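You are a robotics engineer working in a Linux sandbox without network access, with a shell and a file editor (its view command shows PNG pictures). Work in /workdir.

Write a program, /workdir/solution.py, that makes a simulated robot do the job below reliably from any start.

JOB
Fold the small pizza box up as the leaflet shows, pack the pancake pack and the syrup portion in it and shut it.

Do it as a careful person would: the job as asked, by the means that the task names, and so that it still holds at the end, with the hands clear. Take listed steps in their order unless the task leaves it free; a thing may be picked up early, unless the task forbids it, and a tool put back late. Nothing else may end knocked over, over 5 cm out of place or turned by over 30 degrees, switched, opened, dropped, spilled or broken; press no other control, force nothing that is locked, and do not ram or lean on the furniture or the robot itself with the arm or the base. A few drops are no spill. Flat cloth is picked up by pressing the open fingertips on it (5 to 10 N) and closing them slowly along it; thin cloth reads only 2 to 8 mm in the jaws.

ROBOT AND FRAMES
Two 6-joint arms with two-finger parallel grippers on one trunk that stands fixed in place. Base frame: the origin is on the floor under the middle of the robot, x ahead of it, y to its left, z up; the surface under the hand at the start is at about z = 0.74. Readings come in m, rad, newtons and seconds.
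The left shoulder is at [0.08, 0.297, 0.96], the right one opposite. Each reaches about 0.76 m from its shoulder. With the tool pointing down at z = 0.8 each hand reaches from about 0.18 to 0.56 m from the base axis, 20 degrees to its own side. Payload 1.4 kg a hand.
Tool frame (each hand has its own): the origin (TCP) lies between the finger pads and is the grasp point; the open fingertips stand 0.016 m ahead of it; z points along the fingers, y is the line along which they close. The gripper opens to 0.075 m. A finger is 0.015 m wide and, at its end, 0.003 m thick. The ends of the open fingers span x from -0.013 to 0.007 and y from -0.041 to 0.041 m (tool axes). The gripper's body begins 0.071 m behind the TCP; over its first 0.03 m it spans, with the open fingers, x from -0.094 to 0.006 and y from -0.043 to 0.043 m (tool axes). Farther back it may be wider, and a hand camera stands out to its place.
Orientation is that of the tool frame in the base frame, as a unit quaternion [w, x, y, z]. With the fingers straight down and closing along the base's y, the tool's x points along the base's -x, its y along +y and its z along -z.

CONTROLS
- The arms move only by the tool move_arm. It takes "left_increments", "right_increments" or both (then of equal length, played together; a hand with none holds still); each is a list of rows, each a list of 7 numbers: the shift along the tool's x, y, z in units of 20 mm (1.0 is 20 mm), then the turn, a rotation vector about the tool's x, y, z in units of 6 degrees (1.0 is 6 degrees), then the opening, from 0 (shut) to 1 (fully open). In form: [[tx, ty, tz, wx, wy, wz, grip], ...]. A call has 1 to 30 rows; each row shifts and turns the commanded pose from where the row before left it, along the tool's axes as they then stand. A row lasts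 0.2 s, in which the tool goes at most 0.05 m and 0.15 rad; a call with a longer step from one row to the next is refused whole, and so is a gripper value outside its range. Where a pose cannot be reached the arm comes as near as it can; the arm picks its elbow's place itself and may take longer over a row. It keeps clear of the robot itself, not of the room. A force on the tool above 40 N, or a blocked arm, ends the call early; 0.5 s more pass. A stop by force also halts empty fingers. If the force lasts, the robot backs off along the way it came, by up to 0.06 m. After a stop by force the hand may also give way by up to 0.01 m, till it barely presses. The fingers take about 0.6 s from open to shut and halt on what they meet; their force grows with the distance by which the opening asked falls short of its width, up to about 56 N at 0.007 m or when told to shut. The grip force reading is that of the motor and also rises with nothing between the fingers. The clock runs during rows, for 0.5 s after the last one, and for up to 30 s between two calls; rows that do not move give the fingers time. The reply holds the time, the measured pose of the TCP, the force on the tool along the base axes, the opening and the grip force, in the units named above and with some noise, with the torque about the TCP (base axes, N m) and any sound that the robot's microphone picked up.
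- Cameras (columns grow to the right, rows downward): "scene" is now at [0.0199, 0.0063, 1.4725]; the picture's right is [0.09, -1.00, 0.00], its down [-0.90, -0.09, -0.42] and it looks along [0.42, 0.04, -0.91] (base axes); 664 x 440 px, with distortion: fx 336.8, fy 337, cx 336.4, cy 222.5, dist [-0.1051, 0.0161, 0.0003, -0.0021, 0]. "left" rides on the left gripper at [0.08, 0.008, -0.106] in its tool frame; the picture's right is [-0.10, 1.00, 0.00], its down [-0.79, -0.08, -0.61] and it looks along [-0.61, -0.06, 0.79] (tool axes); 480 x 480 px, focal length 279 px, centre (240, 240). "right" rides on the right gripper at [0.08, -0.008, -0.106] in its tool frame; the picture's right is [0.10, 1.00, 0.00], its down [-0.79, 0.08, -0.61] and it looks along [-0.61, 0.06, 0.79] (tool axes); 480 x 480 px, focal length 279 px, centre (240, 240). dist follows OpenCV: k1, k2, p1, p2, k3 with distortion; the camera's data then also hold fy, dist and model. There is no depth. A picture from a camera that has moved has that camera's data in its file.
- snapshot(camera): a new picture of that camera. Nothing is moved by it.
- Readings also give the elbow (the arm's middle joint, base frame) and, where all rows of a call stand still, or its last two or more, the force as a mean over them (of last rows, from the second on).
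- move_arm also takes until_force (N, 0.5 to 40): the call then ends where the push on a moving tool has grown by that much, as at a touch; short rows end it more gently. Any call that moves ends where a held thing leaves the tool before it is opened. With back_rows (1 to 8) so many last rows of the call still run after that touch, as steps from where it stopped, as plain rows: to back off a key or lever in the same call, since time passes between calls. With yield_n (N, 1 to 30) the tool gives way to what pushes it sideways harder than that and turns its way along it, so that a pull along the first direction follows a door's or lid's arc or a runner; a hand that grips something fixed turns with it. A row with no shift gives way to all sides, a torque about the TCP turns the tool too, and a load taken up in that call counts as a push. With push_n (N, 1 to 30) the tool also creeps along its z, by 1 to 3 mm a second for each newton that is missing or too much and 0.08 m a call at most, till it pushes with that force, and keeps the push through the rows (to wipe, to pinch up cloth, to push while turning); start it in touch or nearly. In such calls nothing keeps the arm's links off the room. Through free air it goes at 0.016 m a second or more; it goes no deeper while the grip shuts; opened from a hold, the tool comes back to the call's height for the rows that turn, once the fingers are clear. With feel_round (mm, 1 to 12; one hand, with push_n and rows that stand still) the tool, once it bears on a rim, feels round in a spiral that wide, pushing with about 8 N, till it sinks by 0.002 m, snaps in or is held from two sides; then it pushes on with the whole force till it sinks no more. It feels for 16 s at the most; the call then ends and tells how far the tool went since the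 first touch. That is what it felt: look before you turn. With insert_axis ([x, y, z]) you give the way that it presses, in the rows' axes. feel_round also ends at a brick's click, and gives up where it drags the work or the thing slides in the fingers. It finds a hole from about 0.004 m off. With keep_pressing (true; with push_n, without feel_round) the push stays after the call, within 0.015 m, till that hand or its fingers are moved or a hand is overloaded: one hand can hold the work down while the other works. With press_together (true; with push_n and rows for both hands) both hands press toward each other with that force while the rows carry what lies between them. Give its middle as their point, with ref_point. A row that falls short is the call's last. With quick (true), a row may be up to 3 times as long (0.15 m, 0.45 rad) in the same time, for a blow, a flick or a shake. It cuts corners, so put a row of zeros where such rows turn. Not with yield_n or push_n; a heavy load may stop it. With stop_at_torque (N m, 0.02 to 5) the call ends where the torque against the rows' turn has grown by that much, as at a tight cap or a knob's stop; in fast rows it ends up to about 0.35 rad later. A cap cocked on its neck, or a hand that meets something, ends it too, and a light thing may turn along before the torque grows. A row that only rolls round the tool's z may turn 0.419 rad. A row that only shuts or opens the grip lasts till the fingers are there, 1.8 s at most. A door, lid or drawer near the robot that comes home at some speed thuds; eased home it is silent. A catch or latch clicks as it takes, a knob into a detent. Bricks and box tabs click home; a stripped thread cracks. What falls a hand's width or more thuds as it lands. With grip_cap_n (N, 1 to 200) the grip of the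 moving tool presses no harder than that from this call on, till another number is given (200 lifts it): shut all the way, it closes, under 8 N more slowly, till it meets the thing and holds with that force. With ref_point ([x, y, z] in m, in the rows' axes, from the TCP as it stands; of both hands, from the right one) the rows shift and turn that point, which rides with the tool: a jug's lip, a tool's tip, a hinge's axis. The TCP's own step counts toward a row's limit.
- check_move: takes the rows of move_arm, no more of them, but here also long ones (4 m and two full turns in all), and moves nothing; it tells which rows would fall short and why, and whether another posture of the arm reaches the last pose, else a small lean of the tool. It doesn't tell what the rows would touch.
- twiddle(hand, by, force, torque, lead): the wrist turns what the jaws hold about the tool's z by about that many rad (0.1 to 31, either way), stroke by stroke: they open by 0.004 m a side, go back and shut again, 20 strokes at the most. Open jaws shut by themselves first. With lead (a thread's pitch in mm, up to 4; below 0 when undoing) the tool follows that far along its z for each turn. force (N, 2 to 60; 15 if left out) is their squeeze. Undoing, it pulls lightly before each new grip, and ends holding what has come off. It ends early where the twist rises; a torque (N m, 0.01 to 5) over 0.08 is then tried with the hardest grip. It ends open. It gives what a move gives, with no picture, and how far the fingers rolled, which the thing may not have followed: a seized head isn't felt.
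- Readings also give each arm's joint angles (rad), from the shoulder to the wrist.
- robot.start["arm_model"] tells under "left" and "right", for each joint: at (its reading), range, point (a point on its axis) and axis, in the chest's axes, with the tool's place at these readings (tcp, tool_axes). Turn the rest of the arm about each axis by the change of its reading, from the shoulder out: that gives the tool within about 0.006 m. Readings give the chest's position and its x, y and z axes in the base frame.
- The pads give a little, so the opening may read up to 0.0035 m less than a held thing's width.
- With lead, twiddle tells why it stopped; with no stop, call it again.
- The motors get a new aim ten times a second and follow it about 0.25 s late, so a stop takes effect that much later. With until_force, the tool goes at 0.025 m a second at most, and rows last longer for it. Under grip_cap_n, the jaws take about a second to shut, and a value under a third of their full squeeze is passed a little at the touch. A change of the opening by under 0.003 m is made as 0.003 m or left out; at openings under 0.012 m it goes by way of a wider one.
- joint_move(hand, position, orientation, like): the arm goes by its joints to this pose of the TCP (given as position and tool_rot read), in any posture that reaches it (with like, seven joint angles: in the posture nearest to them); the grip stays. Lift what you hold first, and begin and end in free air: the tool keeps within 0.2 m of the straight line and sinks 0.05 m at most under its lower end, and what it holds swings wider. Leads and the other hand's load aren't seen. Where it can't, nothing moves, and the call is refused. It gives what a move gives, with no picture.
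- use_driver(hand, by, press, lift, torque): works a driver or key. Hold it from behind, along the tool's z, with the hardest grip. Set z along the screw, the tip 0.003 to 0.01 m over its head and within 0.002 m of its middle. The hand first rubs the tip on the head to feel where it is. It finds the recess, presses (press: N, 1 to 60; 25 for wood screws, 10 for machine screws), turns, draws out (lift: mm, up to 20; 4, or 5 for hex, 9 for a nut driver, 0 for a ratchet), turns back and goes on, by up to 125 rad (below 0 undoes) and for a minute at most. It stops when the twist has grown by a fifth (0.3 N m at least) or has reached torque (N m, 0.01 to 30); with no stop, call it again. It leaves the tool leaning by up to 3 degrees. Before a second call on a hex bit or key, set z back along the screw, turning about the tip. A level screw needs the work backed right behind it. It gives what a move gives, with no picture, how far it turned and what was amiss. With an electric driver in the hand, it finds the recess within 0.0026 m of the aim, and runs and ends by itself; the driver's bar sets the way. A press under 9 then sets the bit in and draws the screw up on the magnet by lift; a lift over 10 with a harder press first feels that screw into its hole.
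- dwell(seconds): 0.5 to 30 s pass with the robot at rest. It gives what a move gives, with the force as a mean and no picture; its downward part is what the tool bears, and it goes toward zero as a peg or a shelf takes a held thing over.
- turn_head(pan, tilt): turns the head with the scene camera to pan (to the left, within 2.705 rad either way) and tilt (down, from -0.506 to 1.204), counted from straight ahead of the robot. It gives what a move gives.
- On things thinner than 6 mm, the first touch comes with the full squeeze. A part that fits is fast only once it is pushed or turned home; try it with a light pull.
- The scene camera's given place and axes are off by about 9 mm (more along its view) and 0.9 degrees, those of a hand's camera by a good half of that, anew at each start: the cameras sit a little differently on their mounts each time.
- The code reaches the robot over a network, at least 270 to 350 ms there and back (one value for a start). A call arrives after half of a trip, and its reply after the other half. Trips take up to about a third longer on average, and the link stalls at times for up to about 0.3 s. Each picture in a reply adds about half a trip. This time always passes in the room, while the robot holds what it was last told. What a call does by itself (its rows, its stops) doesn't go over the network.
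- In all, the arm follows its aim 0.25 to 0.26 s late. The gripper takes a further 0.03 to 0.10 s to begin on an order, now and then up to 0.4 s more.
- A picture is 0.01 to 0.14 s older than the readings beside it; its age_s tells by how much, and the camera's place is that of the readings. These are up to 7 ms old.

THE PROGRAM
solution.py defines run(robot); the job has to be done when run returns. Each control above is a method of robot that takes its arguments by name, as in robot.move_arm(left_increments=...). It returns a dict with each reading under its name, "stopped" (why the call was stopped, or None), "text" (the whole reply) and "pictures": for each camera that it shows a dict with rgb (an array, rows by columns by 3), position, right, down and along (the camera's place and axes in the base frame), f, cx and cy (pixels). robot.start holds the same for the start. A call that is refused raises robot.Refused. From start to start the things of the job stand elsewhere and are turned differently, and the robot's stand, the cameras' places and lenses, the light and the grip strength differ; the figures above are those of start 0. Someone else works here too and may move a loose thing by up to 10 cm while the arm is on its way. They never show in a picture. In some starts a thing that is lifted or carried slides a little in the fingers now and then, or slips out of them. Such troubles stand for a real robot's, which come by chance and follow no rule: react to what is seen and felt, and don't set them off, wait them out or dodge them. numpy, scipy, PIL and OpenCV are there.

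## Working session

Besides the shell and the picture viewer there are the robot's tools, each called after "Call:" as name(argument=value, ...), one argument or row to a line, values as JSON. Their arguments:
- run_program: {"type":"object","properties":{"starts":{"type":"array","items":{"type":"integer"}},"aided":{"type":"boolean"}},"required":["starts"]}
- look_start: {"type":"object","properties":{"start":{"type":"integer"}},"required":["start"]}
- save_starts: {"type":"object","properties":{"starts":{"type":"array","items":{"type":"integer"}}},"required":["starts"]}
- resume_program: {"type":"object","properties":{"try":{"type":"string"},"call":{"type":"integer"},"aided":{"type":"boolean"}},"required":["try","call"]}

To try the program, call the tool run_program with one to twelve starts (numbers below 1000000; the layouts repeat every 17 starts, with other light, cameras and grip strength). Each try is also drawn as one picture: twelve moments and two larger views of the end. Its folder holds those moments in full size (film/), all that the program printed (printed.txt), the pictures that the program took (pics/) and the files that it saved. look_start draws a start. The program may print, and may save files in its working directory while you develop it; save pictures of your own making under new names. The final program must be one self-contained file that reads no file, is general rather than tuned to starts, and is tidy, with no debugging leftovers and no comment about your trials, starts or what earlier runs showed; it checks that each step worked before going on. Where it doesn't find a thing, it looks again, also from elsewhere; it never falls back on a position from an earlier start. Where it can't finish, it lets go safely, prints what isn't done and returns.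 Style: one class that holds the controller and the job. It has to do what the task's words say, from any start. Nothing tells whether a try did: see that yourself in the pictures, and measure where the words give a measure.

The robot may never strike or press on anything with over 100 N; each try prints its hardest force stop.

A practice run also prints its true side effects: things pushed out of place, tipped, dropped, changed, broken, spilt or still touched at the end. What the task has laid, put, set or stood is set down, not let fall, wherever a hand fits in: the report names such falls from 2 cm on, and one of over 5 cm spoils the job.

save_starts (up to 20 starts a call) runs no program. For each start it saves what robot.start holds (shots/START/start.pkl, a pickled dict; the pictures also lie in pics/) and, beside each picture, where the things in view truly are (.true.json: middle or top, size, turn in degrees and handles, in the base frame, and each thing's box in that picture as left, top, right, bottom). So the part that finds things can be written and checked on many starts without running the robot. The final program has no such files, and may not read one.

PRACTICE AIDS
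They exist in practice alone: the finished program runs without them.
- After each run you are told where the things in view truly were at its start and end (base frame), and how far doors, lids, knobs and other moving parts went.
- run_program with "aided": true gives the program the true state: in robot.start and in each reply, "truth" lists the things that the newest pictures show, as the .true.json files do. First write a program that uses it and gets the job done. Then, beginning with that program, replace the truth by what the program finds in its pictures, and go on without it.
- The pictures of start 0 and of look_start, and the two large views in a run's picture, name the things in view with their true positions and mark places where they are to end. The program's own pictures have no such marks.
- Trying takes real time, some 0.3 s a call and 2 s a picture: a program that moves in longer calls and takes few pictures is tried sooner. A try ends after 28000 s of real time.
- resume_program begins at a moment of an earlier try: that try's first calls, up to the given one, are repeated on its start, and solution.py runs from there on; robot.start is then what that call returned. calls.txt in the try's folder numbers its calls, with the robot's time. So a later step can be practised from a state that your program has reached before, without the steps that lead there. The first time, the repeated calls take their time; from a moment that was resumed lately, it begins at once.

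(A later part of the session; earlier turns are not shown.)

Call:
run_program(
  starts=[136,137,139,142,143,145,146,148,149,150,151,152],
)

```text
start 136: the program ran to its end; ended at 1064 s after 432 calls; force stops 1, the hardest at 40 N; side effects: none; picture: runs/150_start136/film.png
truly, at the start (base frame, m): small pizza box middle [0.381, 0.148, 0.741], turned -154.0 degrees; pancake pack middle [0.305, 0.461, 0.751], turned -123.0 degrees; small pizza box inside top [0.382, 0.147, 0.743], turned -154.0 degrees; syrup portion middle [0.256, -0.355, 0.749], turned -49.0 degrees; small pizza box inner wall middle [0.307, 0.301, 0.741], turned to -0.0 degrees (shut 90.0, open 0.0); small pizza box wall top middle [0.319, 0.275, 0.741], turned to -0.0 degrees (shut 90.0, open 0.0); small pizza box front wall middle [0.332, 0.249, 0.741], turned to -0.0 degrees (shut 90.0, open 0.0); small pizza box right front ear middle [0.236, 0.203, 0.741], turned to -0.0 degrees (shut 90.0, open 0.0); small pizza box left front ear middle [0.428, 0.296, 0.741], turned to -0.0 degrees (shut 90.0, open 0.0); small pizza box right side middle [0.285, 0.102, 0.741], turned to -0.0 degrees (shut 90.0, open 0.0); small pizza box left side middle [0.478, 0.195, 0.741], turned to -0.0 degrees (shut 90.0, open 0.0); small pizza box lid flap middle [0.521, -0.141, 0.741], turned to 0.0 degrees (shut 90.0, open 0.0); small pizza box right lid wing middle [0.391, -0.094, 0.741], turned to 0.0 degrees (shut 90.0, open 0.0); small pizza box back wall middle [0.43, 0.047, 0.741], turned to -0.0 degrees (shut 90.0, open 0.0); small pizza box right back ear middle [0.334, 0.001, 0.741], turned to 0.0 degrees (shut 90.0, open 0.0); small pizza box left back ear middle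 [0.526, 0.094, 0.741], turned to 0.0 degrees (shut 90.0, open 0.0)
truly, at the end (base frame, m): small pizza box inside top [0.407, 0.097, 0.743], turned 161.0 degrees; small pizza box wall top middle [0.435, 0.178, 0.793], turned to 87.4 degrees (shut 90.0, open 0.0); small pizza box front wall middle [0.436, 0.181, 0.767], turned to 89.5 degrees (shut 90.0, open 0.0); small pizza box lid flap middle [0.433, 0.171, 0.772], turned to 87.1 degrees (shut 90.0, open 0.0); small pizza box inner wall middle [0.434, 0.175, 0.768], turned to 93.0 degrees (shut 90.0, open 0.0); small pizza box right side middle [0.331, 0.125, 0.767], turned to 89.2 degrees (shut 90.0, open 0.0); small pizza box right lid wing middle [0.334, 0.121, 0.773], turned to 87.8 degrees (shut 90.0, open 0.0); small pizza box lid middle [0.406, 0.093, 0.793], turned to 91.4 degrees (shut 90.0, open 0.0)
truly, parts that move: small pizza box inner wall turns from 90 (shut) to 0 (open) degrees: -0 at the start, -0.1 to 109.6 on the way, 93 at the end; small pizza box wall top turns from 90 (shut) to 0 (open) degrees: -0 at the start, -0.2 to 90.2 on the way, 87.4 at the end; small pizza box front wall turns from 90 (shut) to 0 (open) degrees: -0 at the start, -0.1 to 90.5 on the way, 89.5 at the end; small pizza box right front ear turns from 90 (shut) to 0 (open) degrees: -0 at the start, -2.8 to 91.9 on the way, 89.6 at the end; small pizza box left front ear turns from 90 (shut) to 0 (open) degrees: -0 at the start, -3.7 to 113.2 on the way, 89.6 at the end; small pizza box right side turns from 90 (shut) to 0 (open) degrees: -0 at the start, -0 to 137.3 on the way, 89.2 at the end; small pizza box left side turns from 90 (shut) to 0 (open) degrees: -0 at the start, -0 to 138.1 on the way, 89.2 at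 the end; small pizza box lid flap turns from 90 (shut) to 0 (open) degrees: 0 at the start, -24.9 to 110.6 on the way, 87.1 at the end
While folding the second side up: a hand was stopped.
The box is folded, packed and shut.

start 137: the program ran to its end; ended at 1196 s after 485 calls; force stops 0; side effects: none; picture: runs/150_start137/film.png
truly, at the start (base frame, m): small pizza box middle [0.297, -0.009, 0.741], turned -164.0 degrees; pancake pack middle [0.425, 0.231, 0.751], turned 146.0 degrees; small pizza box inside top [0.297, -0.011, 0.743], turned -164.0 degrees; syrup portion middle [0.314, -0.401, 0.749], turned -133.0 degrees; small pizza box lid middle [0.358, -0.22, 0.741], turned to 0.0 degrees (shut 90.0, open 0.0); small pizza box front wall middle [0.265, 0.099, 0.741], turned to -0.0 degrees (shut 90.0, open 0.0); small pizza box left front ear middle [0.368, 0.129, 0.741], turned to -0.0 degrees (shut 90.0, open 0.0); small pizza box back wall middle [0.328, -0.117, 0.741], turned to -0.0 degrees (shut 90.0, open 0.0); small pizza box wall top middle [0.257, 0.126, 0.741], turned to -0.0 degrees (shut 90.0, open 0.0); small pizza box right lid wing middle [0.266, -0.25, 0.741], turned to 0.0 degrees (shut 90.0, open 0.0); small pizza box left side middle [0.4, 0.021, 0.741], turned to -0.0 degrees (shut 90.0, open 0.0); small pizza box inner wall middle [0.249, 0.154, 0.741], turned to 0.0 degrees (shut 90.0, open 0.0); small pizza box left lid wing middle [0.452, -0.196, 0.741], turned to 0.0 degrees (shut 90.0, open 0.0); small pizza box right back ear middle [0.225, -0.146, 0.741], turned to 0.0 degrees (shut 90.0, open 0.0); small pizza box lid flap middle [0.386, -0.318, 0.741], turned to 0.0 degrees (shut 90.0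, open 0.0); small pizza box left back ear middle [0.431, -0.087, 0.741], turned to 0.0 degrees (shut 90.0, open 0.0)
truly, at the end (base frame, m): small pizza box inside top [0.363, 0.075, 0.743], turned 157.0 degrees; small pizza box wall top middle [0.396, 0.153, 0.793], turned to 86.2 degrees (shut 90.0, open 0.0); small pizza box front wall middle [0.397, 0.156, 0.767], turned to 89.5 degrees (shut 90.0, open 0.0); small pizza box inner wall middle [0.394, 0.15, 0.768], turned to 94.2 degrees (shut 90.0, open 0.0); small pizza box lid flap middle [0.393, 0.146, 0.772], turned to 86.4 degrees (shut 90.0, open 0.0); small pizza box right side middle [0.288, 0.108, 0.767], turned to 89.2 degrees (shut 90.0, open 0.0); small pizza box right lid wing middle [0.29, 0.103, 0.773], turned to 87.8 degrees (shut 90.0, open 0.0); small pizza box lid middle [0.361, 0.07, 0.792], turned to 92.1 degrees (shut 90.0, open 0.0)
truly, parts that move: small pizza box lid turns from 90 (shut) to 0 (open) degrees: 0 at the start, -1.6 to 92.1 on the way, 92.1 at the end; small pizza box front wall turns from 90 (shut) to 0 (open) degrees: -0 at the start, -0.2 to 90.4 on the way, 89.5 at the end; small pizza box left front ear turns from 90 (shut) to 0 (open) degrees: -0 at the start, -3.3 to 91.4 on the way, 89.6 at the end; small pizza box back wall turns from 90 (shut) to 0 (open) degrees: -0 at the start, -1.7 to 90.5 on the way, 87.9 at the end; small pizza box wall top turns from 90 (shut) to 0 (open) degrees: -0 at the start, -0.2 to 87.2 on the way, 86.2 at the end; small pizza box right lid wing turns from 90 (shut) to 0 (open) degrees: 0 at the start, 0 to 121.6 on the way, 87.8 at the end; small pizza box left side turns from 90 (shut) to 0 (open) degrees: -0 at the start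, -0 to 137.7 on the way, 89.4 at the end; small pizza box inner wall turns from 90 (shut) to 0 (open) degrees: 0 at the start, 0 to 112.8 on the way, 94.2 at the end
The box is folded, packed and shut.

start 139: the program ran to its end; ended at 1205 s after 475 calls; force stops 0; side effects: none; picture: runs/150_start139/film.png
truly, at the start (base frame, m): small pizza box middle [0.497, 0.044, 0.741], turned -149.0 degrees; pancake pack middle [0.475, 0.456, 0.751], turned 162.0 degrees; small pizza box inside top [0.498, 0.043, 0.743], turned -149.0 degrees; syrup portion middle [0.409, -0.278, 0.749], turned 78.0 degrees; small pizza box inner wall middle [0.409, 0.19, 0.741], turned to -0.0 degrees (shut 90.0, open 0.0); small pizza box wall top middle [0.424, 0.165, 0.741], turned to -0.0 degrees (shut 90.0, open 0.0); small pizza box front wall middle [0.439, 0.14, 0.741], turned to -0.0 degrees (shut 90.0, open 0.0); small pizza box right front ear middle [0.347, 0.085, 0.741], turned to -0.0 degrees (shut 90.0, open 0.0); small pizza box right side middle [0.405, -0.011, 0.741], turned to -0.0 degrees (shut 90.0, open 0.0); small pizza box right back ear middle [0.463, -0.107, 0.741], turned to 0.0 degrees (shut 90.0, open 0.0); small pizza box left front ear middle [0.53, 0.196, 0.741], turned to -0.0 degrees (shut 90.0, open 0.0); small pizza box right lid wing middle [0.529, -0.196, 0.741], turned to 0.0 degrees (shut 90.0, open 0.0); small pizza box back wall middle [0.555, -0.052, 0.741], turned to -0.0 degrees (shut 90.0, open 0.0); small pizza box left side middle [0.588, 0.1, 0.741], turned to -0.0 degrees (shut 90.0, open 0.0); small pizza box lid middle [0.61, -0.143, 0.741], turned to 0.0 degrees (shut 90.0, open 0.0); small pizza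 box left back ear middle [0.646, 0.004, 0.741], turned to 0.0 degrees (shut 90.0, open 0.0)
truly, at the end (base frame, m): small pizza box wall top middle [0.478, 0.201, 0.793], turned to 87.9 degrees (shut 90.0, open 0.0); small pizza box right side middle [0.375, 0.146, 0.767], turned to 89.2 degrees (shut 90.0, open 0.0); small pizza box right lid wing middle [0.378, 0.141, 0.773], turned to 87.8 degrees (shut 90.0, open 0.0); small pizza box front wall middle [0.479, 0.204, 0.767], turned to 89.5 degrees (shut 90.0, open 0.0); small pizza box lid flap middle [0.476, 0.193, 0.772], turned to 86.2 degrees (shut 90.0, open 0.0); small pizza box inner wall middle [0.477, 0.198, 0.768], turned to 92.6 degrees (shut 90.0, open 0.0); small pizza box lid middle [0.451, 0.115, 0.793], turned to 92.2 degrees (shut 90.0, open 0.0)
truly, parts that move: small pizza box inner wall turns from 90 (shut) to 0 (open) degrees: -0 at the start, -0.8 to 110.2 on the way, 92.6 at the end; small pizza box wall top turns from 90 (shut) to 0 (open) degrees: -0 at the start, -0.3 to 90.7 on the way, 87.9 at the end; small pizza box front wall turns from 90 (shut) to 0 (open) degrees: -0 at the start, -0.4 to 90.5 on the way, 89.5 at the end; small pizza box right front ear turns from 90 (shut) to 0 (open) degrees: -0 at the start, -3.1 to 94.7 on the way, 89.6 at the end; small pizza box right side turns from 90 (shut) to 0 (open) degrees: -0 at the start, -0 to 137.5 on the way, 89.2 at the end; small pizza box right back ear turns from 90 (shut) to 0 (open) degrees: 0 at the start, -3.1 to 148.9 on the way, 89.7 at the end; small pizza box left front ear turns from 90 (shut) to 0 (open) degrees: -0 at the start, -3.2 to 113.6 on the way, 89.6 at the end; small pizza box right lid wing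 turns from 90 (shut) to 0 (open) degrees: 0 at the start, -0.2 to 121.6 on the way, 87.8 at the end
The box is folded, packed and shut.

start 142: the program ran to its end; ended at 1222 s after 480 calls; force stops 0; side effects: none; picture: runs/150_start142/film.png
truly, at the start (base frame, m): small pizza box middle [0.505, 0.11, 0.741], turned 149.0 degrees; pancake pack middle [0.412, 0.475, 0.751], turned -28.0 degrees; small pizza box inside top [0.504, 0.108, 0.743], turned 149.0 degrees; syrup portion middle [0.363, -0.302, 0.749], turned 160.0 degrees; small pizza box right lid wing middle [0.307, -0.031, 0.741], turned to 0.0 degrees (shut 90.0, open 0.0); small pizza box lid middle [0.392, -0.078, 0.741], turned to 0.0 degrees (shut 90.0, open 0.0); small pizza box lid flap middle [0.339, -0.166, 0.741], turned to 0.0 degrees (shut 90.0, open 0.0); small pizza box right back ear middle [0.356, 0.069, 0.741], turned to 0.0 degrees (shut 90.0, open 0.0); small pizza box back wall middle [0.447, 0.013, 0.741], turned to -0.0 degrees (shut 90.0, open 0.0); small pizza box left lid wing middle [0.473, -0.131, 0.741], turned to 0.0 degrees (shut 90.0, open 0.0); small pizza box right side middle [0.413, 0.165, 0.741], turned to -0.0 degrees (shut 90.0, open 0.0); small pizza box right front ear middle [0.471, 0.261, 0.741], turned to -0.0 degrees (shut 90.0, open 0.0); small pizza box left back ear middle [0.539, -0.041, 0.741], turned to 0.0 degrees (shut 90.0, open 0.0); small pizza box front wall middle [0.563, 0.206, 0.741], turned to -0.0 degrees (shut 90.0, open 0.0); small pizza box wall top middle [0.577, 0.231, 0.741], turned to -0.0 degrees (shut 90.0, open 0.0); small pizza box inner wall middle [0.592, 0.255, 0.741], turned to -0.0 degrees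 (shut 90.0, open 0.0)
truly, at the end (base frame, m): small pizza box inside top [0.472, 0.093, 0.743], turned 145.0 degrees; small pizza box right side middle [0.405, 0.141, 0.767], turned to 89.2 degrees (shut 90.0, open 0.0); small pizza box right lid wing middle [0.407, 0.137, 0.773], turned to 87.8 degrees (shut 90.0, open 0.0); small pizza box wall top middle [0.52, 0.163, 0.793], turned to 87.5 degrees (shut 90.0, open 0.0); small pizza box lid flap middle [0.516, 0.157, 0.771], turned to 89.5 degrees (shut 90.0, open 0.0); small pizza box front wall middle [0.522, 0.166, 0.767], turned to 89.4 degrees (shut 90.0, open 0.0); small pizza box inner wall middle [0.518, 0.16, 0.768], turned to 91.8 degrees (shut 90.0, open 0.0); small pizza box lid middle [0.47, 0.09, 0.792], turned to 90.5 degrees (shut 90.0, open 0.0)
truly, parts that move: small pizza box right lid wing turns from 90 (shut) to 0 (open) degrees: 0 at the start, 0 to 114.2 on the way, 87.8 at the end; small pizza box lid turns from 90 (shut) to 0 (open) degrees: 0 at the start, -1.7 to 90.5 on the way, 90.5 at the end; small pizza box lid flap turns from 90 (shut) to 0 (open) degrees: 0 at the start, -20.5 to 120.5 on the way, 89.5 at the end; small pizza box right back ear turns from 90 (shut) to 0 (open) degrees: 0 at the start, -2.8 to 143.3 on the way, 89.8 at the end; small pizza box back wall turns from 90 (shut) to 0 (open) degrees: -0 at the start, -1 to 90.5 on the way, 89.5 at the end; small pizza box left lid wing turns from 90 (shut) to 0 (open) degrees: 0 at the start, -0.2 to 111.1 on the way, 87.8 at the end; small pizza box right side turns from 90 (shut) to 0 (open) degrees: -0 at the start, -0 to 137.2 on the way, 89.2 at the end; small pizza box right front ear turns from 90 (shut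) to 0 (open) degrees: -0 at the start, -2.7 to 114.1 on the way, 89.6 at the end
The box is folded, packed and shut.

start 143: the program ran to its end; ended at 1260 s after 484 calls; force stops 0; side effects: none; picture: runs/150_start143/film.png
truly, at the start (base frame, m): small pizza box middle [0.417, 0.09, 0.741], turned -170.0 degrees; pancake pack middle [0.457, 0.484, 0.751], turned -104.0 degrees; small pizza box inside top [0.417, 0.089, 0.743], turned -170.0 degrees; syrup portion middle [0.323, -0.257, 0.749], turned 85.0 degrees; small pizza box right back ear middle [0.331, -0.038, 0.741], turned to 0.0 degrees (shut 90.0, open 0.0); small pizza box right lid wing middle [0.36, -0.146, 0.741], turned to 0.0 degrees (shut 90.0, open 0.0); small pizza box back wall middle [0.436, -0.02, 0.741], turned to -0.0 degrees (shut 90.0, open 0.0); small pizza box lid middle [0.454, -0.126, 0.741], turned to 0.0 degrees (shut 90.0, open 0.0); small pizza box right side middle [0.311, 0.072, 0.741], turned to -0.0 degrees (shut 90.0, open 0.0); small pizza box right front ear middle [0.292, 0.183, 0.741], turned to -0.0 degrees (shut 90.0, open 0.0); small pizza box inner wall middle [0.388, 0.257, 0.741], turned to -0.0 degrees (shut 90.0, open 0.0); small pizza box wall top middle [0.393, 0.229, 0.741], turned to -0.0 degrees (shut 90.0, open 0.0); small pizza box front wall middle [0.398, 0.201, 0.741], turned to -0.0 degrees (shut 90.0, open 0.0); small pizza box lid flap middle [0.472, -0.227, 0.741], turned to 0.0 degrees (shut 90.0, open 0.0); small pizza box left back ear middle [0.541, -0.002, 0.741], turned to 0.0 degrees (shut 90.0, open 0.0); small pizza box left lid wing middle [0.55, -0.113, 0.741], turned to 0.0 degrees (shut 90.0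, open 0.0)
truly, at the end (base frame, m): small pizza box middle [0.406, 0.103, 0.741], turned 167.0 degrees; small pizza box wall top middle [0.425, 0.185, 0.793], turned to 78.9 degrees (shut 90.0, open 0.0); small pizza box front wall middle [0.426, 0.188, 0.767], turned to 89.6 degrees (shut 90.0, open 0.0); small pizza box inner wall middle [0.424, 0.181, 0.769], turned to 101.0 degrees (shut 90.0, open 0.0); small pizza box lid flap middle [0.423, 0.177, 0.772], turned to 86.9 degrees (shut 90.0, open 0.0); small pizza box right side middle [0.327, 0.121, 0.767], turned to 89.2 degrees (shut 90.0, open 0.0); small pizza box right lid wing middle [0.33, 0.117, 0.773], turned to 87.8 degrees (shut 90.0, open 0.0); small pizza box lid middle [0.405, 0.097, 0.793], turned to 92.0 degrees (shut 90.0, open 0.0); small pizza box left side middle [0.486, 0.085, 0.767], turned to 89.2 degrees (shut 90.0, open 0.0)
truly, parts that move: small pizza box right back ear turns from 90 (shut) to 0 (open) degrees: 0 at the start, -3.2 to 140.3 on the way, 89.1 at the end; small pizza box right lid wing turns from 90 (shut) to 0 (open) degrees: 0 at the start, 0 to 120.9 on the way, 87.8 at the end; small pizza box back wall turns from 90 (shut) to 0 (open) degrees: -0 at the start, -0.8 to 90.5 on the way, 87.8 at the end; small pizza box lid turns from 90 (shut) to 0 (open) degrees: 0 at the start, -1.2 to 92 on the way, 92 at the end; small pizza box right side turns from 90 (shut) to 0 (open) degrees: -0 at the start, -0 to 137.7 on the way, 89.2 at the end; small pizza box right front ear turns from 90 (shut) to 0 (open) degrees: -0 at the start, -3.2 to 95.5 on the way, 89.6 at the end; small pizza box inner wall turns from 90 (shut) to 0 (open) degrees: -0 at the start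, -0.5 to 108.2 on the way, 101 at the end; small pizza box wall top turns from 90 (shut) to 0 (open) degrees: -0 at the start, -0.3 to 82.1 on the way, 78.9 at the end
The box is folded, packed and shut.

start 145: the program ran to its end; ended at 1177 s after 484 calls; force stops 0; side effects: none; picture: runs/150_start145/film.png
truly, at the start (base frame, m): small pizza box middle [0.468, 0.086, 0.741], turned 145.0 degrees; pancake pack middle [0.577, 0.355, 0.751], turned 29.0 degrees; small pizza box inside top [0.467, 0.085, 0.743], turned 145.0 degrees; syrup portion middle [0.444, -0.308, 0.749], turned 153.0 degrees; small pizza box lid flap middle [0.284, -0.177, 0.741], turned to 0.0 degrees (shut 90.0, open 0.0); small pizza box left lid wing middle [0.42, -0.152, 0.741], turned to 0.0 degrees (shut 90.0, open 0.0); small pizza box right front ear middle [0.445, 0.24, 0.741], turned to -0.0 degrees (shut 90.0, open 0.0); small pizza box lid middle [0.343, -0.093, 0.741], turned to -0.0 degrees (shut 90.0, open 0.0)
truly, at the end (base frame, m): small pizza box inside top [0.44, 0.115, 0.743], turned 164.0 degrees; small pizza box wall top middle [0.463, 0.197, 0.793], turned to 86.8 degrees (shut 90.0, open 0.0); small pizza box front wall middle [0.464, 0.2, 0.767], turned to 89.5 degrees (shut 90.0, open 0.0); small pizza box right side middle [0.362, 0.139, 0.767], turned to 89.2 degrees (shut 90.0, open 0.0); small pizza box lid flap middle [0.461, 0.19, 0.772], turned to 88.9 degrees (shut 90.0, open 0.0); small pizza box right lid wing middle [0.365, 0.136, 0.773], turned to 87.8 degrees (shut 90.0, open 0.0); small pizza box inner wall middle [0.462, 0.194, 0.768], turned to 93.1 degrees (shut 90.0, open 0.0); small pizza box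 lid middle [0.439, 0.112, 0.793], turned to 90.4 degrees (shut 90.0, open 0.0)
truly, parts that move: small pizza box lid flap turns from 90 (shut) to 0 (open) degrees: 0 at the start, -22.8 to 117.8 on the way, 88.9 at the end; small pizza box left lid wing turns from 90 (shut) to 0 (open) degrees: 0 at the start, -0.1 to 114.6 on the way, 87.9 at the end; small pizza box right front ear turns from 90 (shut) to 0 (open) degrees: -0 at the start, -3.4 to 114 on the way, 89.6 at the end; small pizza box lid turns from 90 (shut) to 0 (open) degrees: -0 at the start, -3.1 to 90.4 on the way, 90.4 at the end; small pizza box right side turns from 90 (shut) to 0 (open) degrees: -0 at the start, -0 to 138.1 on the way, 89.2 at the end; small pizza box inner wall turns from 90 (shut) to 0 (open) degrees: -0 at the start, -0 to 110.6 on the way, 93.1 at the end; small pizza box wall top turns from 90 (shut) to 0 (open) degrees: -0 at the start, -0.2 to 90.3 on the way, 86.8 at the end; small pizza box front wall turns from 90 (shut) to 0 (open) degrees: -0 at the start, -1.4 to 90.5 on the way, 89.5 at the end
The box is folded, packed and shut.

start 146: the program ran to its end; ended at 1255 s after 507 calls; force stops 0; side effects: none; picture: runs/150_start146/film.png
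truly, at the start (base frame, m): small pizza box middle [0.443, 0.169, 0.741], turned 154.0 degrees; pancake pack middle [0.477, 0.473, 0.751], turned 40.0 degrees; small pizza box inside top [0.442, 0.168, 0.743], turned 154.0 degrees; syrup portion middle [0.381, -0.21, 0.749], turned 176.0 degrees; small pizza box right lid wing middle [0.259, 0.01, 0.741], turned to 0.0 degrees (shut 90.0, open 0.0); small pizza box lid middle [0.348, -0.028, 0.741], turned to 0.0 degrees (shut 90.0, open 0.0); small pizza box right side middle [0.346, 0.216, 0.741], turned to -0.0 degrees (shut 90.0, open 0.0); small pizza box lid flap middle [0.304, -0.121, 0.741], turned to 0.0 degrees (shut 90.0, open 0.0); small pizza box right front ear middle [0.395, 0.317, 0.741], turned to -0.0 degrees (shut 90.0, open 0.0); small pizza box right back ear middle [0.298, 0.115, 0.741], turned to 0.0 degrees (shut 90.0, open 0.0); small pizza box back wall middle [0.394, 0.068, 0.741], turned to -0.0 degrees (shut 90.0, open 0.0); small pizza box front wall middle [0.491, 0.271, 0.741], turned to -0.0 degrees (shut 90.0, open 0.0); small pizza box left lid wing middle [0.434, -0.073, 0.741], turned to 0.0 degrees (shut 90.0, open 0.0); small pizza box wall top middle [0.504, 0.297, 0.741], turned to -0.0 degrees (shut 90.0, open 0.0); small pizza box inner wall middle [0.516, 0.322, 0.741], turned to -0.0 degrees (shut 90.0, open 0.0); small pizza box left back ear middle [0.491, 0.022, 0.741], turned to 0.0 degrees (shut 90.0, open 0.0)
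truly, at the end (base frame, m): small pizza box middle [0.371, 0.197, 0.741], turned 172.0 degrees; small pizza box inside top [0.371, 0.195, 0.743], turned 172.0 degrees; small pizza box wall top middle [0.383, 0.28, 0.793], turned to 83.7 degrees (shut 90.0, open 0.0); small pizza box front wall middle [0.383, 0.283, 0.767], turned to 89.5 degrees (shut 90.0, open 0.0); small pizza box lid flap middle [0.381, 0.272, 0.772], turned to 86.9 degrees (shut 90.0, open 0.0); small pizza box inner wall middle [0.382, 0.276, 0.768], turned to 96.5 degrees (shut 90.0, open 0.0); small pizza box right lid wing middle [0.294, 0.204, 0.773], turned to 87.8 degrees (shut 90.0, open 0.0); small pizza box right side middle [0.29, 0.208, 0.767], turned to 89.2 degrees (shut 90.0, open 0.0); small pizza box lid middle [0.37, 0.19, 0.793], turned to 91.8 degrees (shut 90.0, open 0.0); small pizza box left side middle [0.452, 0.186, 0.767], turned to 89.2 degrees (shut 90.0, open 0.0); small pizza box back wall middle [0.359, 0.11, 0.767], turned to 88.0 degrees (shut 90.0, open 0.0)
truly, parts that move: small pizza box right lid wing turns from 90 (shut) to 0 (open) degrees: 0 at the start, -0.1 to 121.4 on the way, 87.8 at the end; small pizza box lid turns from 90 (shut) to 0 (open) degrees: 0 at the start, -2 to 91.8 on the way, 91.8 at the end; small pizza box right side turns from 90 (shut) to 0 (open) degrees: -0 at the start, -0 to 138.2 on the way, 89.2 at the end; small pizza box lid flap turns from 90 (shut) to 0 (open) degrees: 0 at the start, 0 to 103.2 on the way, 86.9 at the end; small pizza box right front ear turns from 90 (shut) to 0 (open) degrees: -0 at the start, -3.9 to 113.9 on the way, 89.6 at the end; small pizza box right back ear turns from 90 (shut) to 0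 (open) degrees: 0 at the start, -3.9 to 143.9 on the way, 89.3 at the end; small pizza box back wall turns from 90 (shut) to 0 (open) degrees: -0 at the start, -1.2 to 90.5 on the way, 88 at the end; small pizza box front wall turns from 90 (shut) to 0 (open) degrees: -0 at the start, -1.4 to 90.5 on the way, 89.5 at the end
The box is folded, packed and shut.

start 148: the program ran to its end; ended at 1201 s after 474 calls; force stops 0; side effects: none; picture: runs/150_start148/film.png
truly, at the start (base frame, m): small pizza box middle [0.409, 0.041, 0.741], turned -165.0 degrees; pancake pack middle [0.467, 0.325, 0.751], turned -112.0 degrees; small pizza box inside top [0.409, 0.039, 0.743], turned -165.0 degrees; syrup portion middle [0.289, -0.322, 0.749], turned -51.0 degrees; small pizza box right back ear middle [0.334, -0.095, 0.741], turned to 0.0 degrees (shut 90.0, open 0.0); small pizza box wall top middle [0.372, 0.177, 0.741], turned to -0.0 degrees (shut 90.0, open 0.0); small pizza box inner wall middle [0.364, 0.205, 0.741], turned to -0.0 degrees (shut 90.0, open 0.0); small pizza box front wall middle [0.379, 0.149, 0.741], turned to -0.0 degrees (shut 90.0, open 0.0); small pizza box right side middle [0.305, 0.013, 0.741], turned to -0.0 degrees (shut 90.0, open 0.0); small pizza box right front ear middle [0.276, 0.121, 0.741], turned to -0.0 degrees (shut 90.0, open 0.0); small pizza box back wall middle [0.438, -0.068, 0.741], turned to -0.0 degrees (shut 90.0, open 0.0); small pizza box right lid wing middle [0.373, -0.199, 0.741], turned to 0.0 degrees (shut 90.0, open 0.0); small pizza box left front ear middle [0.483, 0.177, 0.741], turned to -0.0 degrees (shut 90.0, open 0.0); small pizza box lid middle [0.466, -0.171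, 0.741], turned to 0.0 degrees (shut 90.0, open 0.0); small pizza box left side middle [0.512, 0.069, 0.741], turned to -0.0 degrees (shut 90.0, open 0.0); small pizza box left back ear middle [0.541, -0.039, 0.741], turned to 0.0 degrees (shut 90.0, open 0.0)
truly, at the end (base frame, m): small pizza box inside top [0.423, 0.07, 0.743], turned 168.0 degrees; small pizza box wall top middle [0.441, 0.153, 0.793], turned to 82.2 degrees (shut 90.0, open 0.0); small pizza box front wall middle [0.442, 0.156, 0.767], turned to 89.6 degrees (shut 90.0, open 0.0); small pizza box inner wall middle [0.44, 0.15, 0.768], turned to 98.2 degrees (shut 90.0, open 0.0); small pizza box lid flap middle [0.439, 0.146, 0.77], turned to 87.0 degrees (shut 90.0, open 0.0); small pizza box right side middle [0.344, 0.088, 0.767], turned to 89.3 degrees (shut 90.0, open 0.0); small pizza box right lid wing middle [0.347, 0.084, 0.772], turned to 87.8 degrees (shut 90.0, open 0.0); small pizza box lid middle [0.423, 0.065, 0.792], turned to 91.7 degrees (shut 90.0, open 0.0)
truly, parts that move: small pizza box right back ear turns from 90 (shut) to 0 (open) degrees: 0 at the start, -2.9 to 144 on the way, 89.4 at the end; small pizza box wall top turns from 90 (shut) to 0 (open) degrees: -0 at the start, -0.2 to 88 on the way, 82.2 at the end; small pizza box inner wall turns from 90 (shut) to 0 (open) degrees: -0 at the start, -0.1 to 110.2 on the way, 98.2 at the end; small pizza box front wall turns from 90 (shut) to 0 (open) degrees: -0 at the start, -2.6 to 90.5 on the way, 89.6 at the end; small pizza box right side turns from 90 (shut) to 0 (open) degrees: -0 at the start, -0 to 137.4 on the way, 89.3 at the end; small pizza box right front ear turns from 90 (shut) to 0 (open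) degrees: -0 at the start, -2.9 to 114.1 on the way, 89.6 at the end; small pizza box back wall turns from 90 (shut) to 0 (open) degrees: -0 at the start, -1.2 to 90.5 on the way, 88.8 at the end; small pizza box right lid wing turns from 90 (shut) to 0 (open) degrees: 0 at the start, 0 to 113.6 on the way, 87.8 at the end
The box is folded, packed and shut.

start 149: the program ran to its end; ended at 1149 s after 484 calls; force stops 1, the hardest at 40 N; side effects: none; picture: runs/150_start149/film.png
truly, at the start (base frame, m): small pizza box middle [0.348, 0.101, 0.741], turned 149.0 degrees; pancake pack middle [0.473, 0.426, 0.751], turned -148.0 degrees; small pizza box inside top [0.347, 0.099, 0.743], turned 149.0 degrees; syrup portion middle [0.408, -0.344, 0.749], turned -165.0 degrees; small pizza box left lid wing middle [0.315, -0.14, 0.741], turned to 0.0 degrees (shut 90.0, open 0.0); small pizza box left back ear middle [0.381, -0.05, 0.741], turned to 0.0 degrees (shut 90.0, open 0.0); small pizza box lid middle [0.234, -0.087, 0.741], turned to 0.0 degrees (shut 90.0, open 0.0); small pizza box back wall middle [0.29, 0.005, 0.741], turned to -0.0 degrees (shut 90.0, open 0.0); small pizza box lid flap middle [0.181, -0.174, 0.741], turned to 0.0 degrees (shut 90.0, open 0.0); small pizza box left side middle [0.44, 0.045, 0.741], turned to -0.0 degrees (shut 90.0, open 0.0); small pizza box right lid wing middle [0.15, -0.039, 0.741], turned to 0.0 degrees (shut 90.0, open 0.0); small pizza box right back ear middle [0.198, 0.061, 0.741], turned to 0.0 degrees (shut 90.0, open 0.0); small pizza box right side middle [0.256, 0.156, 0.741], turned to 0.0 degrees (shut 90.0, open 0.0); small pizza box left front ear middle [0.498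, 0.142, 0.741], turned to -0.0 degrees (shut 90.0, open 0.0); small pizza box front wall middle [0.406, 0.197, 0.741], turned to -0.0 degrees (shut 90.0, open 0.0); leaflet middle [0.677, -0.022, 0.873], turned -86.0 degrees
truly, at the end (base frame, m): small pizza box middle [0.401, 0.13, 0.741], turned 154.0 degrees; small pizza box right front ear middle [0.391, 0.228, 0.767], turned to 89.6 degrees (shut 90.0, open 0.0); small pizza box wall top middle [0.438, 0.205, 0.793], turned to 82.7 degrees (shut 90.0, open 0.0); small pizza box right side middle [0.327, 0.166, 0.767], turned to 89.2 degrees (shut 90.0, open 0.0); small pizza box right lid wing middle [0.329, 0.161, 0.774], turned to 87.8 degrees (shut 90.0, open 0.0); small pizza box front wall middle [0.439, 0.208, 0.767], turned to 89.6 degrees (shut 90.0, open 0.0); small pizza box lid flap middle [0.434, 0.198, 0.774], turned to 86.6 degrees (shut 90.0, open 0.0); small pizza box inner wall middle [0.436, 0.202, 0.768], turned to 97.8 degrees (shut 90.0, open 0.0); small pizza box lid middle [0.397, 0.123, 0.794], turned to 91.7 degrees (shut 90.0, open 0.0); small pizza box back wall middle [0.362, 0.051, 0.767], turned to 87.5 degrees (shut 90.0, open 0.0); small pizza box left side middle [0.474, 0.094, 0.767], turned to 89.2 degrees (shut 90.0, open 0.0)
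truly, parts that move: small pizza box left lid wing turns from 90 (shut) to 0 (open) degrees: 0 at the start, -0.3 to 123.2 on the way, 87.8 at the end; small pizza box left back ear turns from 90 (shut) to 0 (open) degrees: 0 at the start, -3.1 to 143.4 on the way, 89.4 at the end; small pizza box lid turns from 90 (shut) to 0 (open) degrees: 0 at the start, -3 to 91.7 on the way, 91.7 at the end; small pizza box back wall turns from 90 (shut) to 0 (open) degrees: -0 at the start, -0.7 to 90.5 on the way, 87.5 at the end; small pizza box lid flap turns from 90 (shut) to 0 (open) degrees: 0 at the start, -25.6 to 111.2 on the way, 86.6 at the end; small pizza box left side turns from 90 (shut) to 0 (open) degrees: -0 at the start, -0 to 137.5 on the way, 89.2 at the end; small pizza box right lid wing turns from 90 (shut) to 0 (open) degrees: 0 at the start, 0 to 111.4 on the way, 87.8 at the end; small pizza box right back ear turns from 90 (shut) to 0 (open) degrees: 0 at the start, -4.1 to 144.9 on the way, 89.3 at the end
While folding the second side up: a hand was stopped.
While packing the pancake pack: the pancake pack is not in the jaws.
While shutting the lid: the box is not as expected.
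The box is folded, packed and shut.

start 150: the program ran to its end; ended at 1193 s after 486 calls; force stops 0; side effects: none; picture: runs/150_start150/film.png
truly, at the start (base frame, m): small pizza box middle [0.474, 0.093, 0.741], turned 173.0 degrees; pancake pack middle [0.472, 0.487, 0.751], turned -125.0 degrees; small pizza box inside top [0.474, 0.091, 0.743], turned 173.0 degrees; syrup portion middle [0.507, -0.298, 0.749], turned 35.0 degrees; small pizza box right lid wing middle [0.35, -0.116, 0.741], turned to 0.0 degrees (shut 90.0, open 0.0); small pizza box right back ear middle [0.354, -0.004, 0.741], turned to 0.0 degrees (shut 90.0, open 0.0); small pizza box lid middle [0.446, -0.125, 0.741], turned to 0.0 degrees (shut 90.0, open 0.0); small pizza box back wall middle [0.46, -0.019, 0.741], turned to -0.0 degrees (shut 90.0, open 0.0); small pizza box lid flap middle [0.433, -0.226, 0.741], turned to 0.0 degrees (shut 90.0, open 0.0); small pizza box right side middle [0.368, 0.106, 0.741], turned to -0.0 degrees (shut 90.0, open 0.0); small pizza box left lid wing middle [0.542, -0.14, 0.741], turned to 0.0 degrees (shut 90.0, open 0.0); small pizza box left back ear middle [0.566, -0.032, 0.741], turned to 0.0 degrees (shut 90.0, open 0.0); small pizza box left side middle [0.58, 0.079, 0.741], turned to -0.0 degrees (shut 90.0, open 0.0); small pizza box right front ear middle [0.382, 0.218, 0.741], turned to -0.0 degrees (shut 90.0, open 0.0); small pizza box front wall middle [0.488, 0.204, 0.741], turned to -0.0 degrees (shut 90.0, open 0.0); small pizza box wall top middle [0.492, 0.233, 0.741], turned to -0.0 degrees (shut 90.0, open 0.0)
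truly, at the end (base frame, m): small pizza box inside top [0.374, 0.109, 0.743], turned 167.0 degrees; small pizza box wall top middle [0.393, 0.192, 0.793], turned to 86.6 degrees (shut 90.0, open 0.0); small pizza box front wall middle [0.394, 0.196, 0.767], turned to 89.5 degrees (shut 90.0, open 0.0); small pizza box inner wall middle [0.393, 0.189, 0.768], turned to 93.8 degrees (shut 90.0, open 0.0); small pizza box lid flap middle [0.392, 0.185, 0.77], turned to 86.4 degrees (shut 90.0, open 0.0); small pizza box right side middle [0.295, 0.129, 0.767], turned to 89.3 degrees (shut 90.0, open 0.0); small pizza box right lid wing middle [0.298, 0.125, 0.772], turned to 87.9 degrees (shut 90.0, open 0.0); small pizza box lid middle [0.373, 0.105, 0.792], turned to 92.2 degrees (shut 90.0, open 0.0); small pizza box left lid wing middle [0.45, 0.09, 0.772], turned to 87.9 degrees (shut 90.0, open 0.0); small pizza box left side middle [0.454, 0.093, 0.767], turned to 89.3 degrees (shut 90.0, open 0.0)
truly, parts that move: small pizza box right lid wing turns from 90 (shut) to 0 (open) degrees: 0 at the start, 0 to 121.5 on the way, 87.9 at the end; small pizza box right back ear turns from 90 (shut) to 0 (open) degrees: 0 at the start, -4.2 to 144.1 on the way, 89.2 at the end; small pizza box lid turns from 90 (shut) to 0 (open) degrees: 0 at the start, -2 to 92.2 on the way, 92.2 at the end; small pizza box back wall turns from 90 (shut) to 0 (open) degrees: -0 at the start, -1.1 to 90.5 on the way, 88.4 at the end; small pizza box lid flap turns from 90 (shut) to 0 (open) degrees: 0 at the start, -23.6 to 112.9 on the way, 86.4 at the end; small pizza box right side turns from 90 (shut) to 0 (open) degrees: -0 at the start, -0 to 138.5 on the way, 89.3 at the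 end; small pizza box left lid wing turns from 90 (shut) to 0 (open) degrees: 0 at the start, -0.4 to 122.1 on the way, 87.9 at the end; small pizza box left back ear turns from 90 (shut) to 0 (open) degrees: 0 at the start, -3.7 to 144.9 on the way, 89.3 at the end
While locking the front wall: the way is blocked.
The box is folded, packed and shut.

start 151: the program ran to its end; ended at 1186 s after 485 calls; force stops 0; side effects: none; picture: runs/150_start151/film.png
truly, at the start (base frame, m): small pizza box middle [0.366, 0.077, 0.741], turned -177.0 degrees; pancake pack middle [0.451, 0.386, 0.751], turned 76.0 degrees; small pizza box inside top [0.366, 0.075, 0.743], turned -177.0 degrees; syrup portion middle [0.339, -0.407, 0.749], turned 131.0 degrees; small pizza box right front ear middle [0.252, 0.183, 0.741], turned to -0.0 degrees (shut 90.0, open 0.0); small pizza box front wall middle [0.359, 0.189, 0.741], turned to -0.0 degrees (shut 90.0, open 0.0); small pizza box right side middle [0.259, 0.071, 0.741], turned to -0.0 degrees (shut 90.0, open 0.0); small pizza box wall top middle [0.358, 0.218, 0.741], turned to -0.0 degrees (shut 90.0, open 0.0); small pizza box inner wall middle [0.356, 0.246, 0.741], turned to -0.0 degrees (shut 90.0, open 0.0); small pizza box left front ear middle [0.466, 0.195, 0.741], turned to -0.0 degrees (shut 90.0, open 0.0); small pizza box left side middle [0.473, 0.083, 0.741], turned to -0.0 degrees (shut 90.0, open 0.0); small pizza box right back ear middle [0.265, -0.041, 0.741], turned to 0.0 degrees (shut 90.0, open 0.0); small pizza box back wall middle [0.372, -0.035, 0.741], turned to -0.0 degrees (shut 90.0, open 0.0); small pizza box left back ear middle [0.479, -0.029, 0.741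], turned to 0.0 degrees (shut 90.0, open 0.0); small pizza box lid flap middle [0.384, -0.244, 0.741], turned to 0.0 degrees (shut 90.0, open 0.0); small pizza box lid middle [0.378, -0.142, 0.741], turned to 0.0 degrees (shut 90.0, open 0.0)
truly, at the end (base frame, m): small pizza box middle [0.383, 0.18, 0.741], turned 165.0 degrees; small pizza box right front ear middle [0.353, 0.274, 0.767], turned to 89.6 degrees (shut 90.0, open 0.0); small pizza box wall top middle [0.404, 0.261, 0.793], turned to 78.3 degrees (shut 90.0, open 0.0); small pizza box front wall middle [0.405, 0.264, 0.767], turned to 89.6 degrees (shut 90.0, open 0.0); small pizza box lid flap middle [0.402, 0.254, 0.773], turned to 88.0 degrees (shut 90.0, open 0.0); small pizza box inner wall middle [0.403, 0.257, 0.769], turned to 101.6 degrees (shut 90.0, open 0.0); small pizza box right lid wing middle [0.307, 0.197, 0.773], turned to 87.8 degrees (shut 90.0, open 0.0); small pizza box right side middle [0.303, 0.201, 0.767], turned to 89.2 degrees (shut 90.0, open 0.0); small pizza box lid middle [0.381, 0.174, 0.793], turned to 90.9 degrees (shut 90.0, open 0.0); small pizza box left side middle [0.462, 0.159, 0.767], turned to 89.2 degrees (shut 90.0, open 0.0); small pizza box back wall middle [0.36, 0.096, 0.767], turned to 88.7 degrees (shut 90.0, open 0.0)
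truly, parts that move: small pizza box right front ear turns from 90 (shut) to 0 (open) degrees: -0 at the start, -3.6 to 113.7 on the way, 89.6 at the end; small pizza box front wall turns from 90 (shut) to 0 (open) degrees: -0 at the start, -0.4 to 90.5 on the way, 89.6 at the end; small pizza box right side turns from 90 (shut) to 0 (open) degrees: -0 at the start, -0 to 138 on the way, 89.2 at the end; small pizza box wall top turns from 90 (shut) to 0 (open) degrees: -0 at the start, -0.2 to 80.9 on the way, 78.3 at the end; small pizza box inner wall turns from 90 (shut) to 0 (open) degrees: -0 at the start, -0.1 to 108.1 on the way, 101.6 at the end; small pizza box left front ear turns from 90 (shut) to 0 (open) degrees: -0 at the start, -2.9 to 112.9 on the way, 89.6 at the end; small pizza box left side turns from 90 (shut) to 0 (open) degrees: -0 at the start, -0 to 137.4 on the way, 89.2 at the end; small pizza box right back ear turns from 90 (shut) to 0 (open) degrees: 0 at the start, -3.7 to 145.2 on the way, 89.2 at the end
While shutting the lid: the lid has caught.
The box is folded, packed and shut.

start 152: the program ran to its end; ended at 1052 s after 422 calls; force stops 0; side effects: none; picture: runs/150_start152/film.png
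truly, at the start (base frame, m): small pizza box middle [0.512, 0.012, 0.741], turned 151.0 degrees; pancake pack middle [0.557, 0.365, 0.751], turned 176.0 degrees; small pizza box inside top [0.511, 0.01, 0.743], turned 151.0 degrees; syrup portion middle [0.565, -0.329, 0.749], turned -49.0 degrees; small pizza box right lid wing middle [0.32, -0.137, 0.741], turned to 0.0 degrees (shut 90.0, open 0.0); small pizza box right back ear middle [0.364, -0.035, 0.741], turned to 0.0 degrees (shut 90.0, open 0.0); small pizza box lid middle [0.406, -0.181, 0.741], turned to 0.0 degrees (shut 90.0, open 0.0); small pizza box back wall middle [0.458, -0.087, 0.741], turned to -0.0 degrees (shut 90.0, open 0.0); small pizza box right side middle [0.418, 0.063, 0.741], turned to -0.0 degrees (shut 90.0, open 0.0); small pizza box lid flap middle [0.357, -0.27, 0.741], turned to 0.0 degrees (shut 90.0, open 0.0); small pizza box right front ear middle [0.472, 0.162, 0.741], turned to -0.0 degrees (shut 90.0, open 0.0); small pizza box left lid wing middle [0.49, -0.23, 0.741], turned to 0.0 degrees (shut 90.0, open 0.0); small pizza box left back ear middle [0.552, -0.138, 0.741], turned to 0.0 degrees (shut 90.0, open 0.0); small pizza box front wall middle [0.566, 0.11, 0.741], turned to -0.0 degrees (shut 90.0, open 0.0); small pizza box wall top middle [0.58, 0.135, 0.741], turned to -0.0 degrees (shut 90.0, open 0.0); small pizza box inner wall middle [0.594, 0.16, 0.741], turned to -0.0 degrees (shut 90.0, open 0.0)
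truly, at the end (base frame, m): small pizza box inside top [0.452, 0.013, 0.743], turned 148.0 degrees; small pizza box right side middle [0.384, 0.057, 0.767], turned to 89.2 degrees (shut 90.0, open 0.0); small pizza box right lid wing middle [0.386, 0.053, 0.773], turned to 87.8 degrees (shut 90.0, open 0.0); small pizza box back wall middle [0.407, -0.06, 0.767], turned to 88.7 degrees (shut 90.0, open 0.0)
truly, parts that move: small pizza box right lid wing turns from 90 (shut) to 0 (open) degrees: 0 at the start, 0 to 120.4 on the way, 87.8 at the end; small pizza box right back ear turns from 90 (shut) to 0 (open) degrees: 0 at the start, -3.7 to 147.2 on the way, 89.8 at the end; small pizza box lid turns from 90 (shut) to 0 (open) degrees: 0 at the start, -4 to 91.2 on the way, 91.2 at the end; small pizza box back wall turns from 90 (shut) to 0 (open) degrees: -0 at the start, -1.5 to 90.5 on the way, 88.7 at the end; small pizza box right side turns from 90 (shut) to 0 (open) degrees: -0 at the start, -0 to 138.1 on the way, 89.2 at the end; small pizza box lid flap turns from 90 (shut) to 0 (open) degrees: 0 at the start, -22.7 to 110.9 on the way, 87.4 at the end; small pizza box right front ear turns from 90 (shut) to 0 (open) degrees: -0 at the start, -3.6 to 94.9 on the way, 89.6 at the end; small pizza box left lid wing turns from 90 (shut) to 0 (open) degrees: 0 at the start, -0.2 to 111.7 on the way, 87.8 at the end
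The box is folded, packed and shut.
```

```bash
cd /workdir && ls runs/150_start136/film | head -30; ls runs/150_start136/pics | tail -14; tail -60 runs/150_start136/calls.txt | cut -c1-110; ls -t tmp/*.py | head -8
```

```text
00_0s.png
01_150s.png
02_373s.png
03_542s.png
04_692s.png
05_783s.png
06_850s.png
07_914s.png
08_973s.png
09_1010s.png
10_1039s.png
11_1064s.png
440_right.json
440_right.png
445_scene.json
445_scene.png
446_left.json
446_left.png
447_right.json
447_right.png
450_scene.json
450_scene.png
451_left.json
451_left.png
456_scene.json
456_scene.png
373 942.6 s move_arm
374 942.9 s snapshot
375 943.4 s snapshot
376 946.8 s move_arm
377 949.4 s move_arm
378 949.8 s snapshot
379 950.3 s snapshot
380 956.1 s move_arm
381 959.4 s move_arm
382 959.7 s snapshot
383 960.2 s snapshot
384 966.2 s move_arm
385 972.3 s move_arm
386 972.5 s snapshot
387 973.0 s snapshot
388 973.5 s snapshot
389 975.1 s move_arm
390 981.9 s move_arm
391 983.5 s move_arm
392 985.3 s move_arm
393 985.6 s snapshot
394 986.1 s snapshot
395 986.6 s snapshot
396 993.8 s move_arm
397 994.1 s snapshot
398 994.6 s snapshot
399 995.0 s snapshot
400 997.3 s move_arm
401 999.7 s move_arm
402 1002.9 s move_arm
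403 1005.5 s move_arm
404 1009.9 s move_arm
405 1010.1 s snapshot
406 1010.6 s snapshot
407 1011.1 s snapshot
408 1016.6 s move_arm
409 1017.0 s snapshot
410 1017.4 s snapshot
411 1017.9 s snapshot
412 1020.1 s move_arm
413 1025.2 s move_arm
414 1025.5 s snapshot
415 1026.0 s snapshot
416 1026.4 s snapshot
417 1028.7 s move_arm
418 1033.9 s move_arm
419 1036.9 s move_arm
420 1039.1 s move_arm
421 1039.4 s snapshot
422 1039.9 s snapshot
423 1040.3 s snapshot
424 1046.8 s move_arm
425 1050.9 s move_arm
426 1051.2 s snapshot
427 1051.7 s snapshot
428 1054.8 s move_arm
429 1056.2 s move_arm
430 1059.0 s move_arm
431 1063.2 s move_arm
432 1063.5 s snapshot
tmp/t4.py
tmp/t3.py
tmp/t2.py
tmp/t1.py
tmp/off.py
tmp/eq.py
tmp/final.py
tmp/tidy2.py
```

```bash
cd /workdir && cat > tmp/sheet150.py <<'EOF'
import glob, sys, json, numpy as np, cv2
S=[136,137,139,142,143,145,146,148,149,150,151,152]
for part in (0,1):
    rows=[]
    for s in S[6*part:6*part+6]:
        fs=sorted(glob.glob(f'runs/150_start{s}/pics/*_scene.png'))
        pick=[fs[i] for i in (-13,-11,-10,-9,-7,-1)]
        row=[]
        for f in pick:
            im=cv2.imread(f)[40:300,170:470]
            im=cv2.resize(im,None,fx=1.05,fy=1.05)
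            cv2.putText(im,f"{s} {f.split('/')[-1][:3]}",(3,14),0,0.5,(0,0,255),2)
            row.append(im)
        rows.append(np.hstack(row))
    cv2.imwrite(f'tmp/sheet150_{part}.png',np.vstack(rows))
EOF
python3 tmp/sheet150.py
```

```text
(no output)
```

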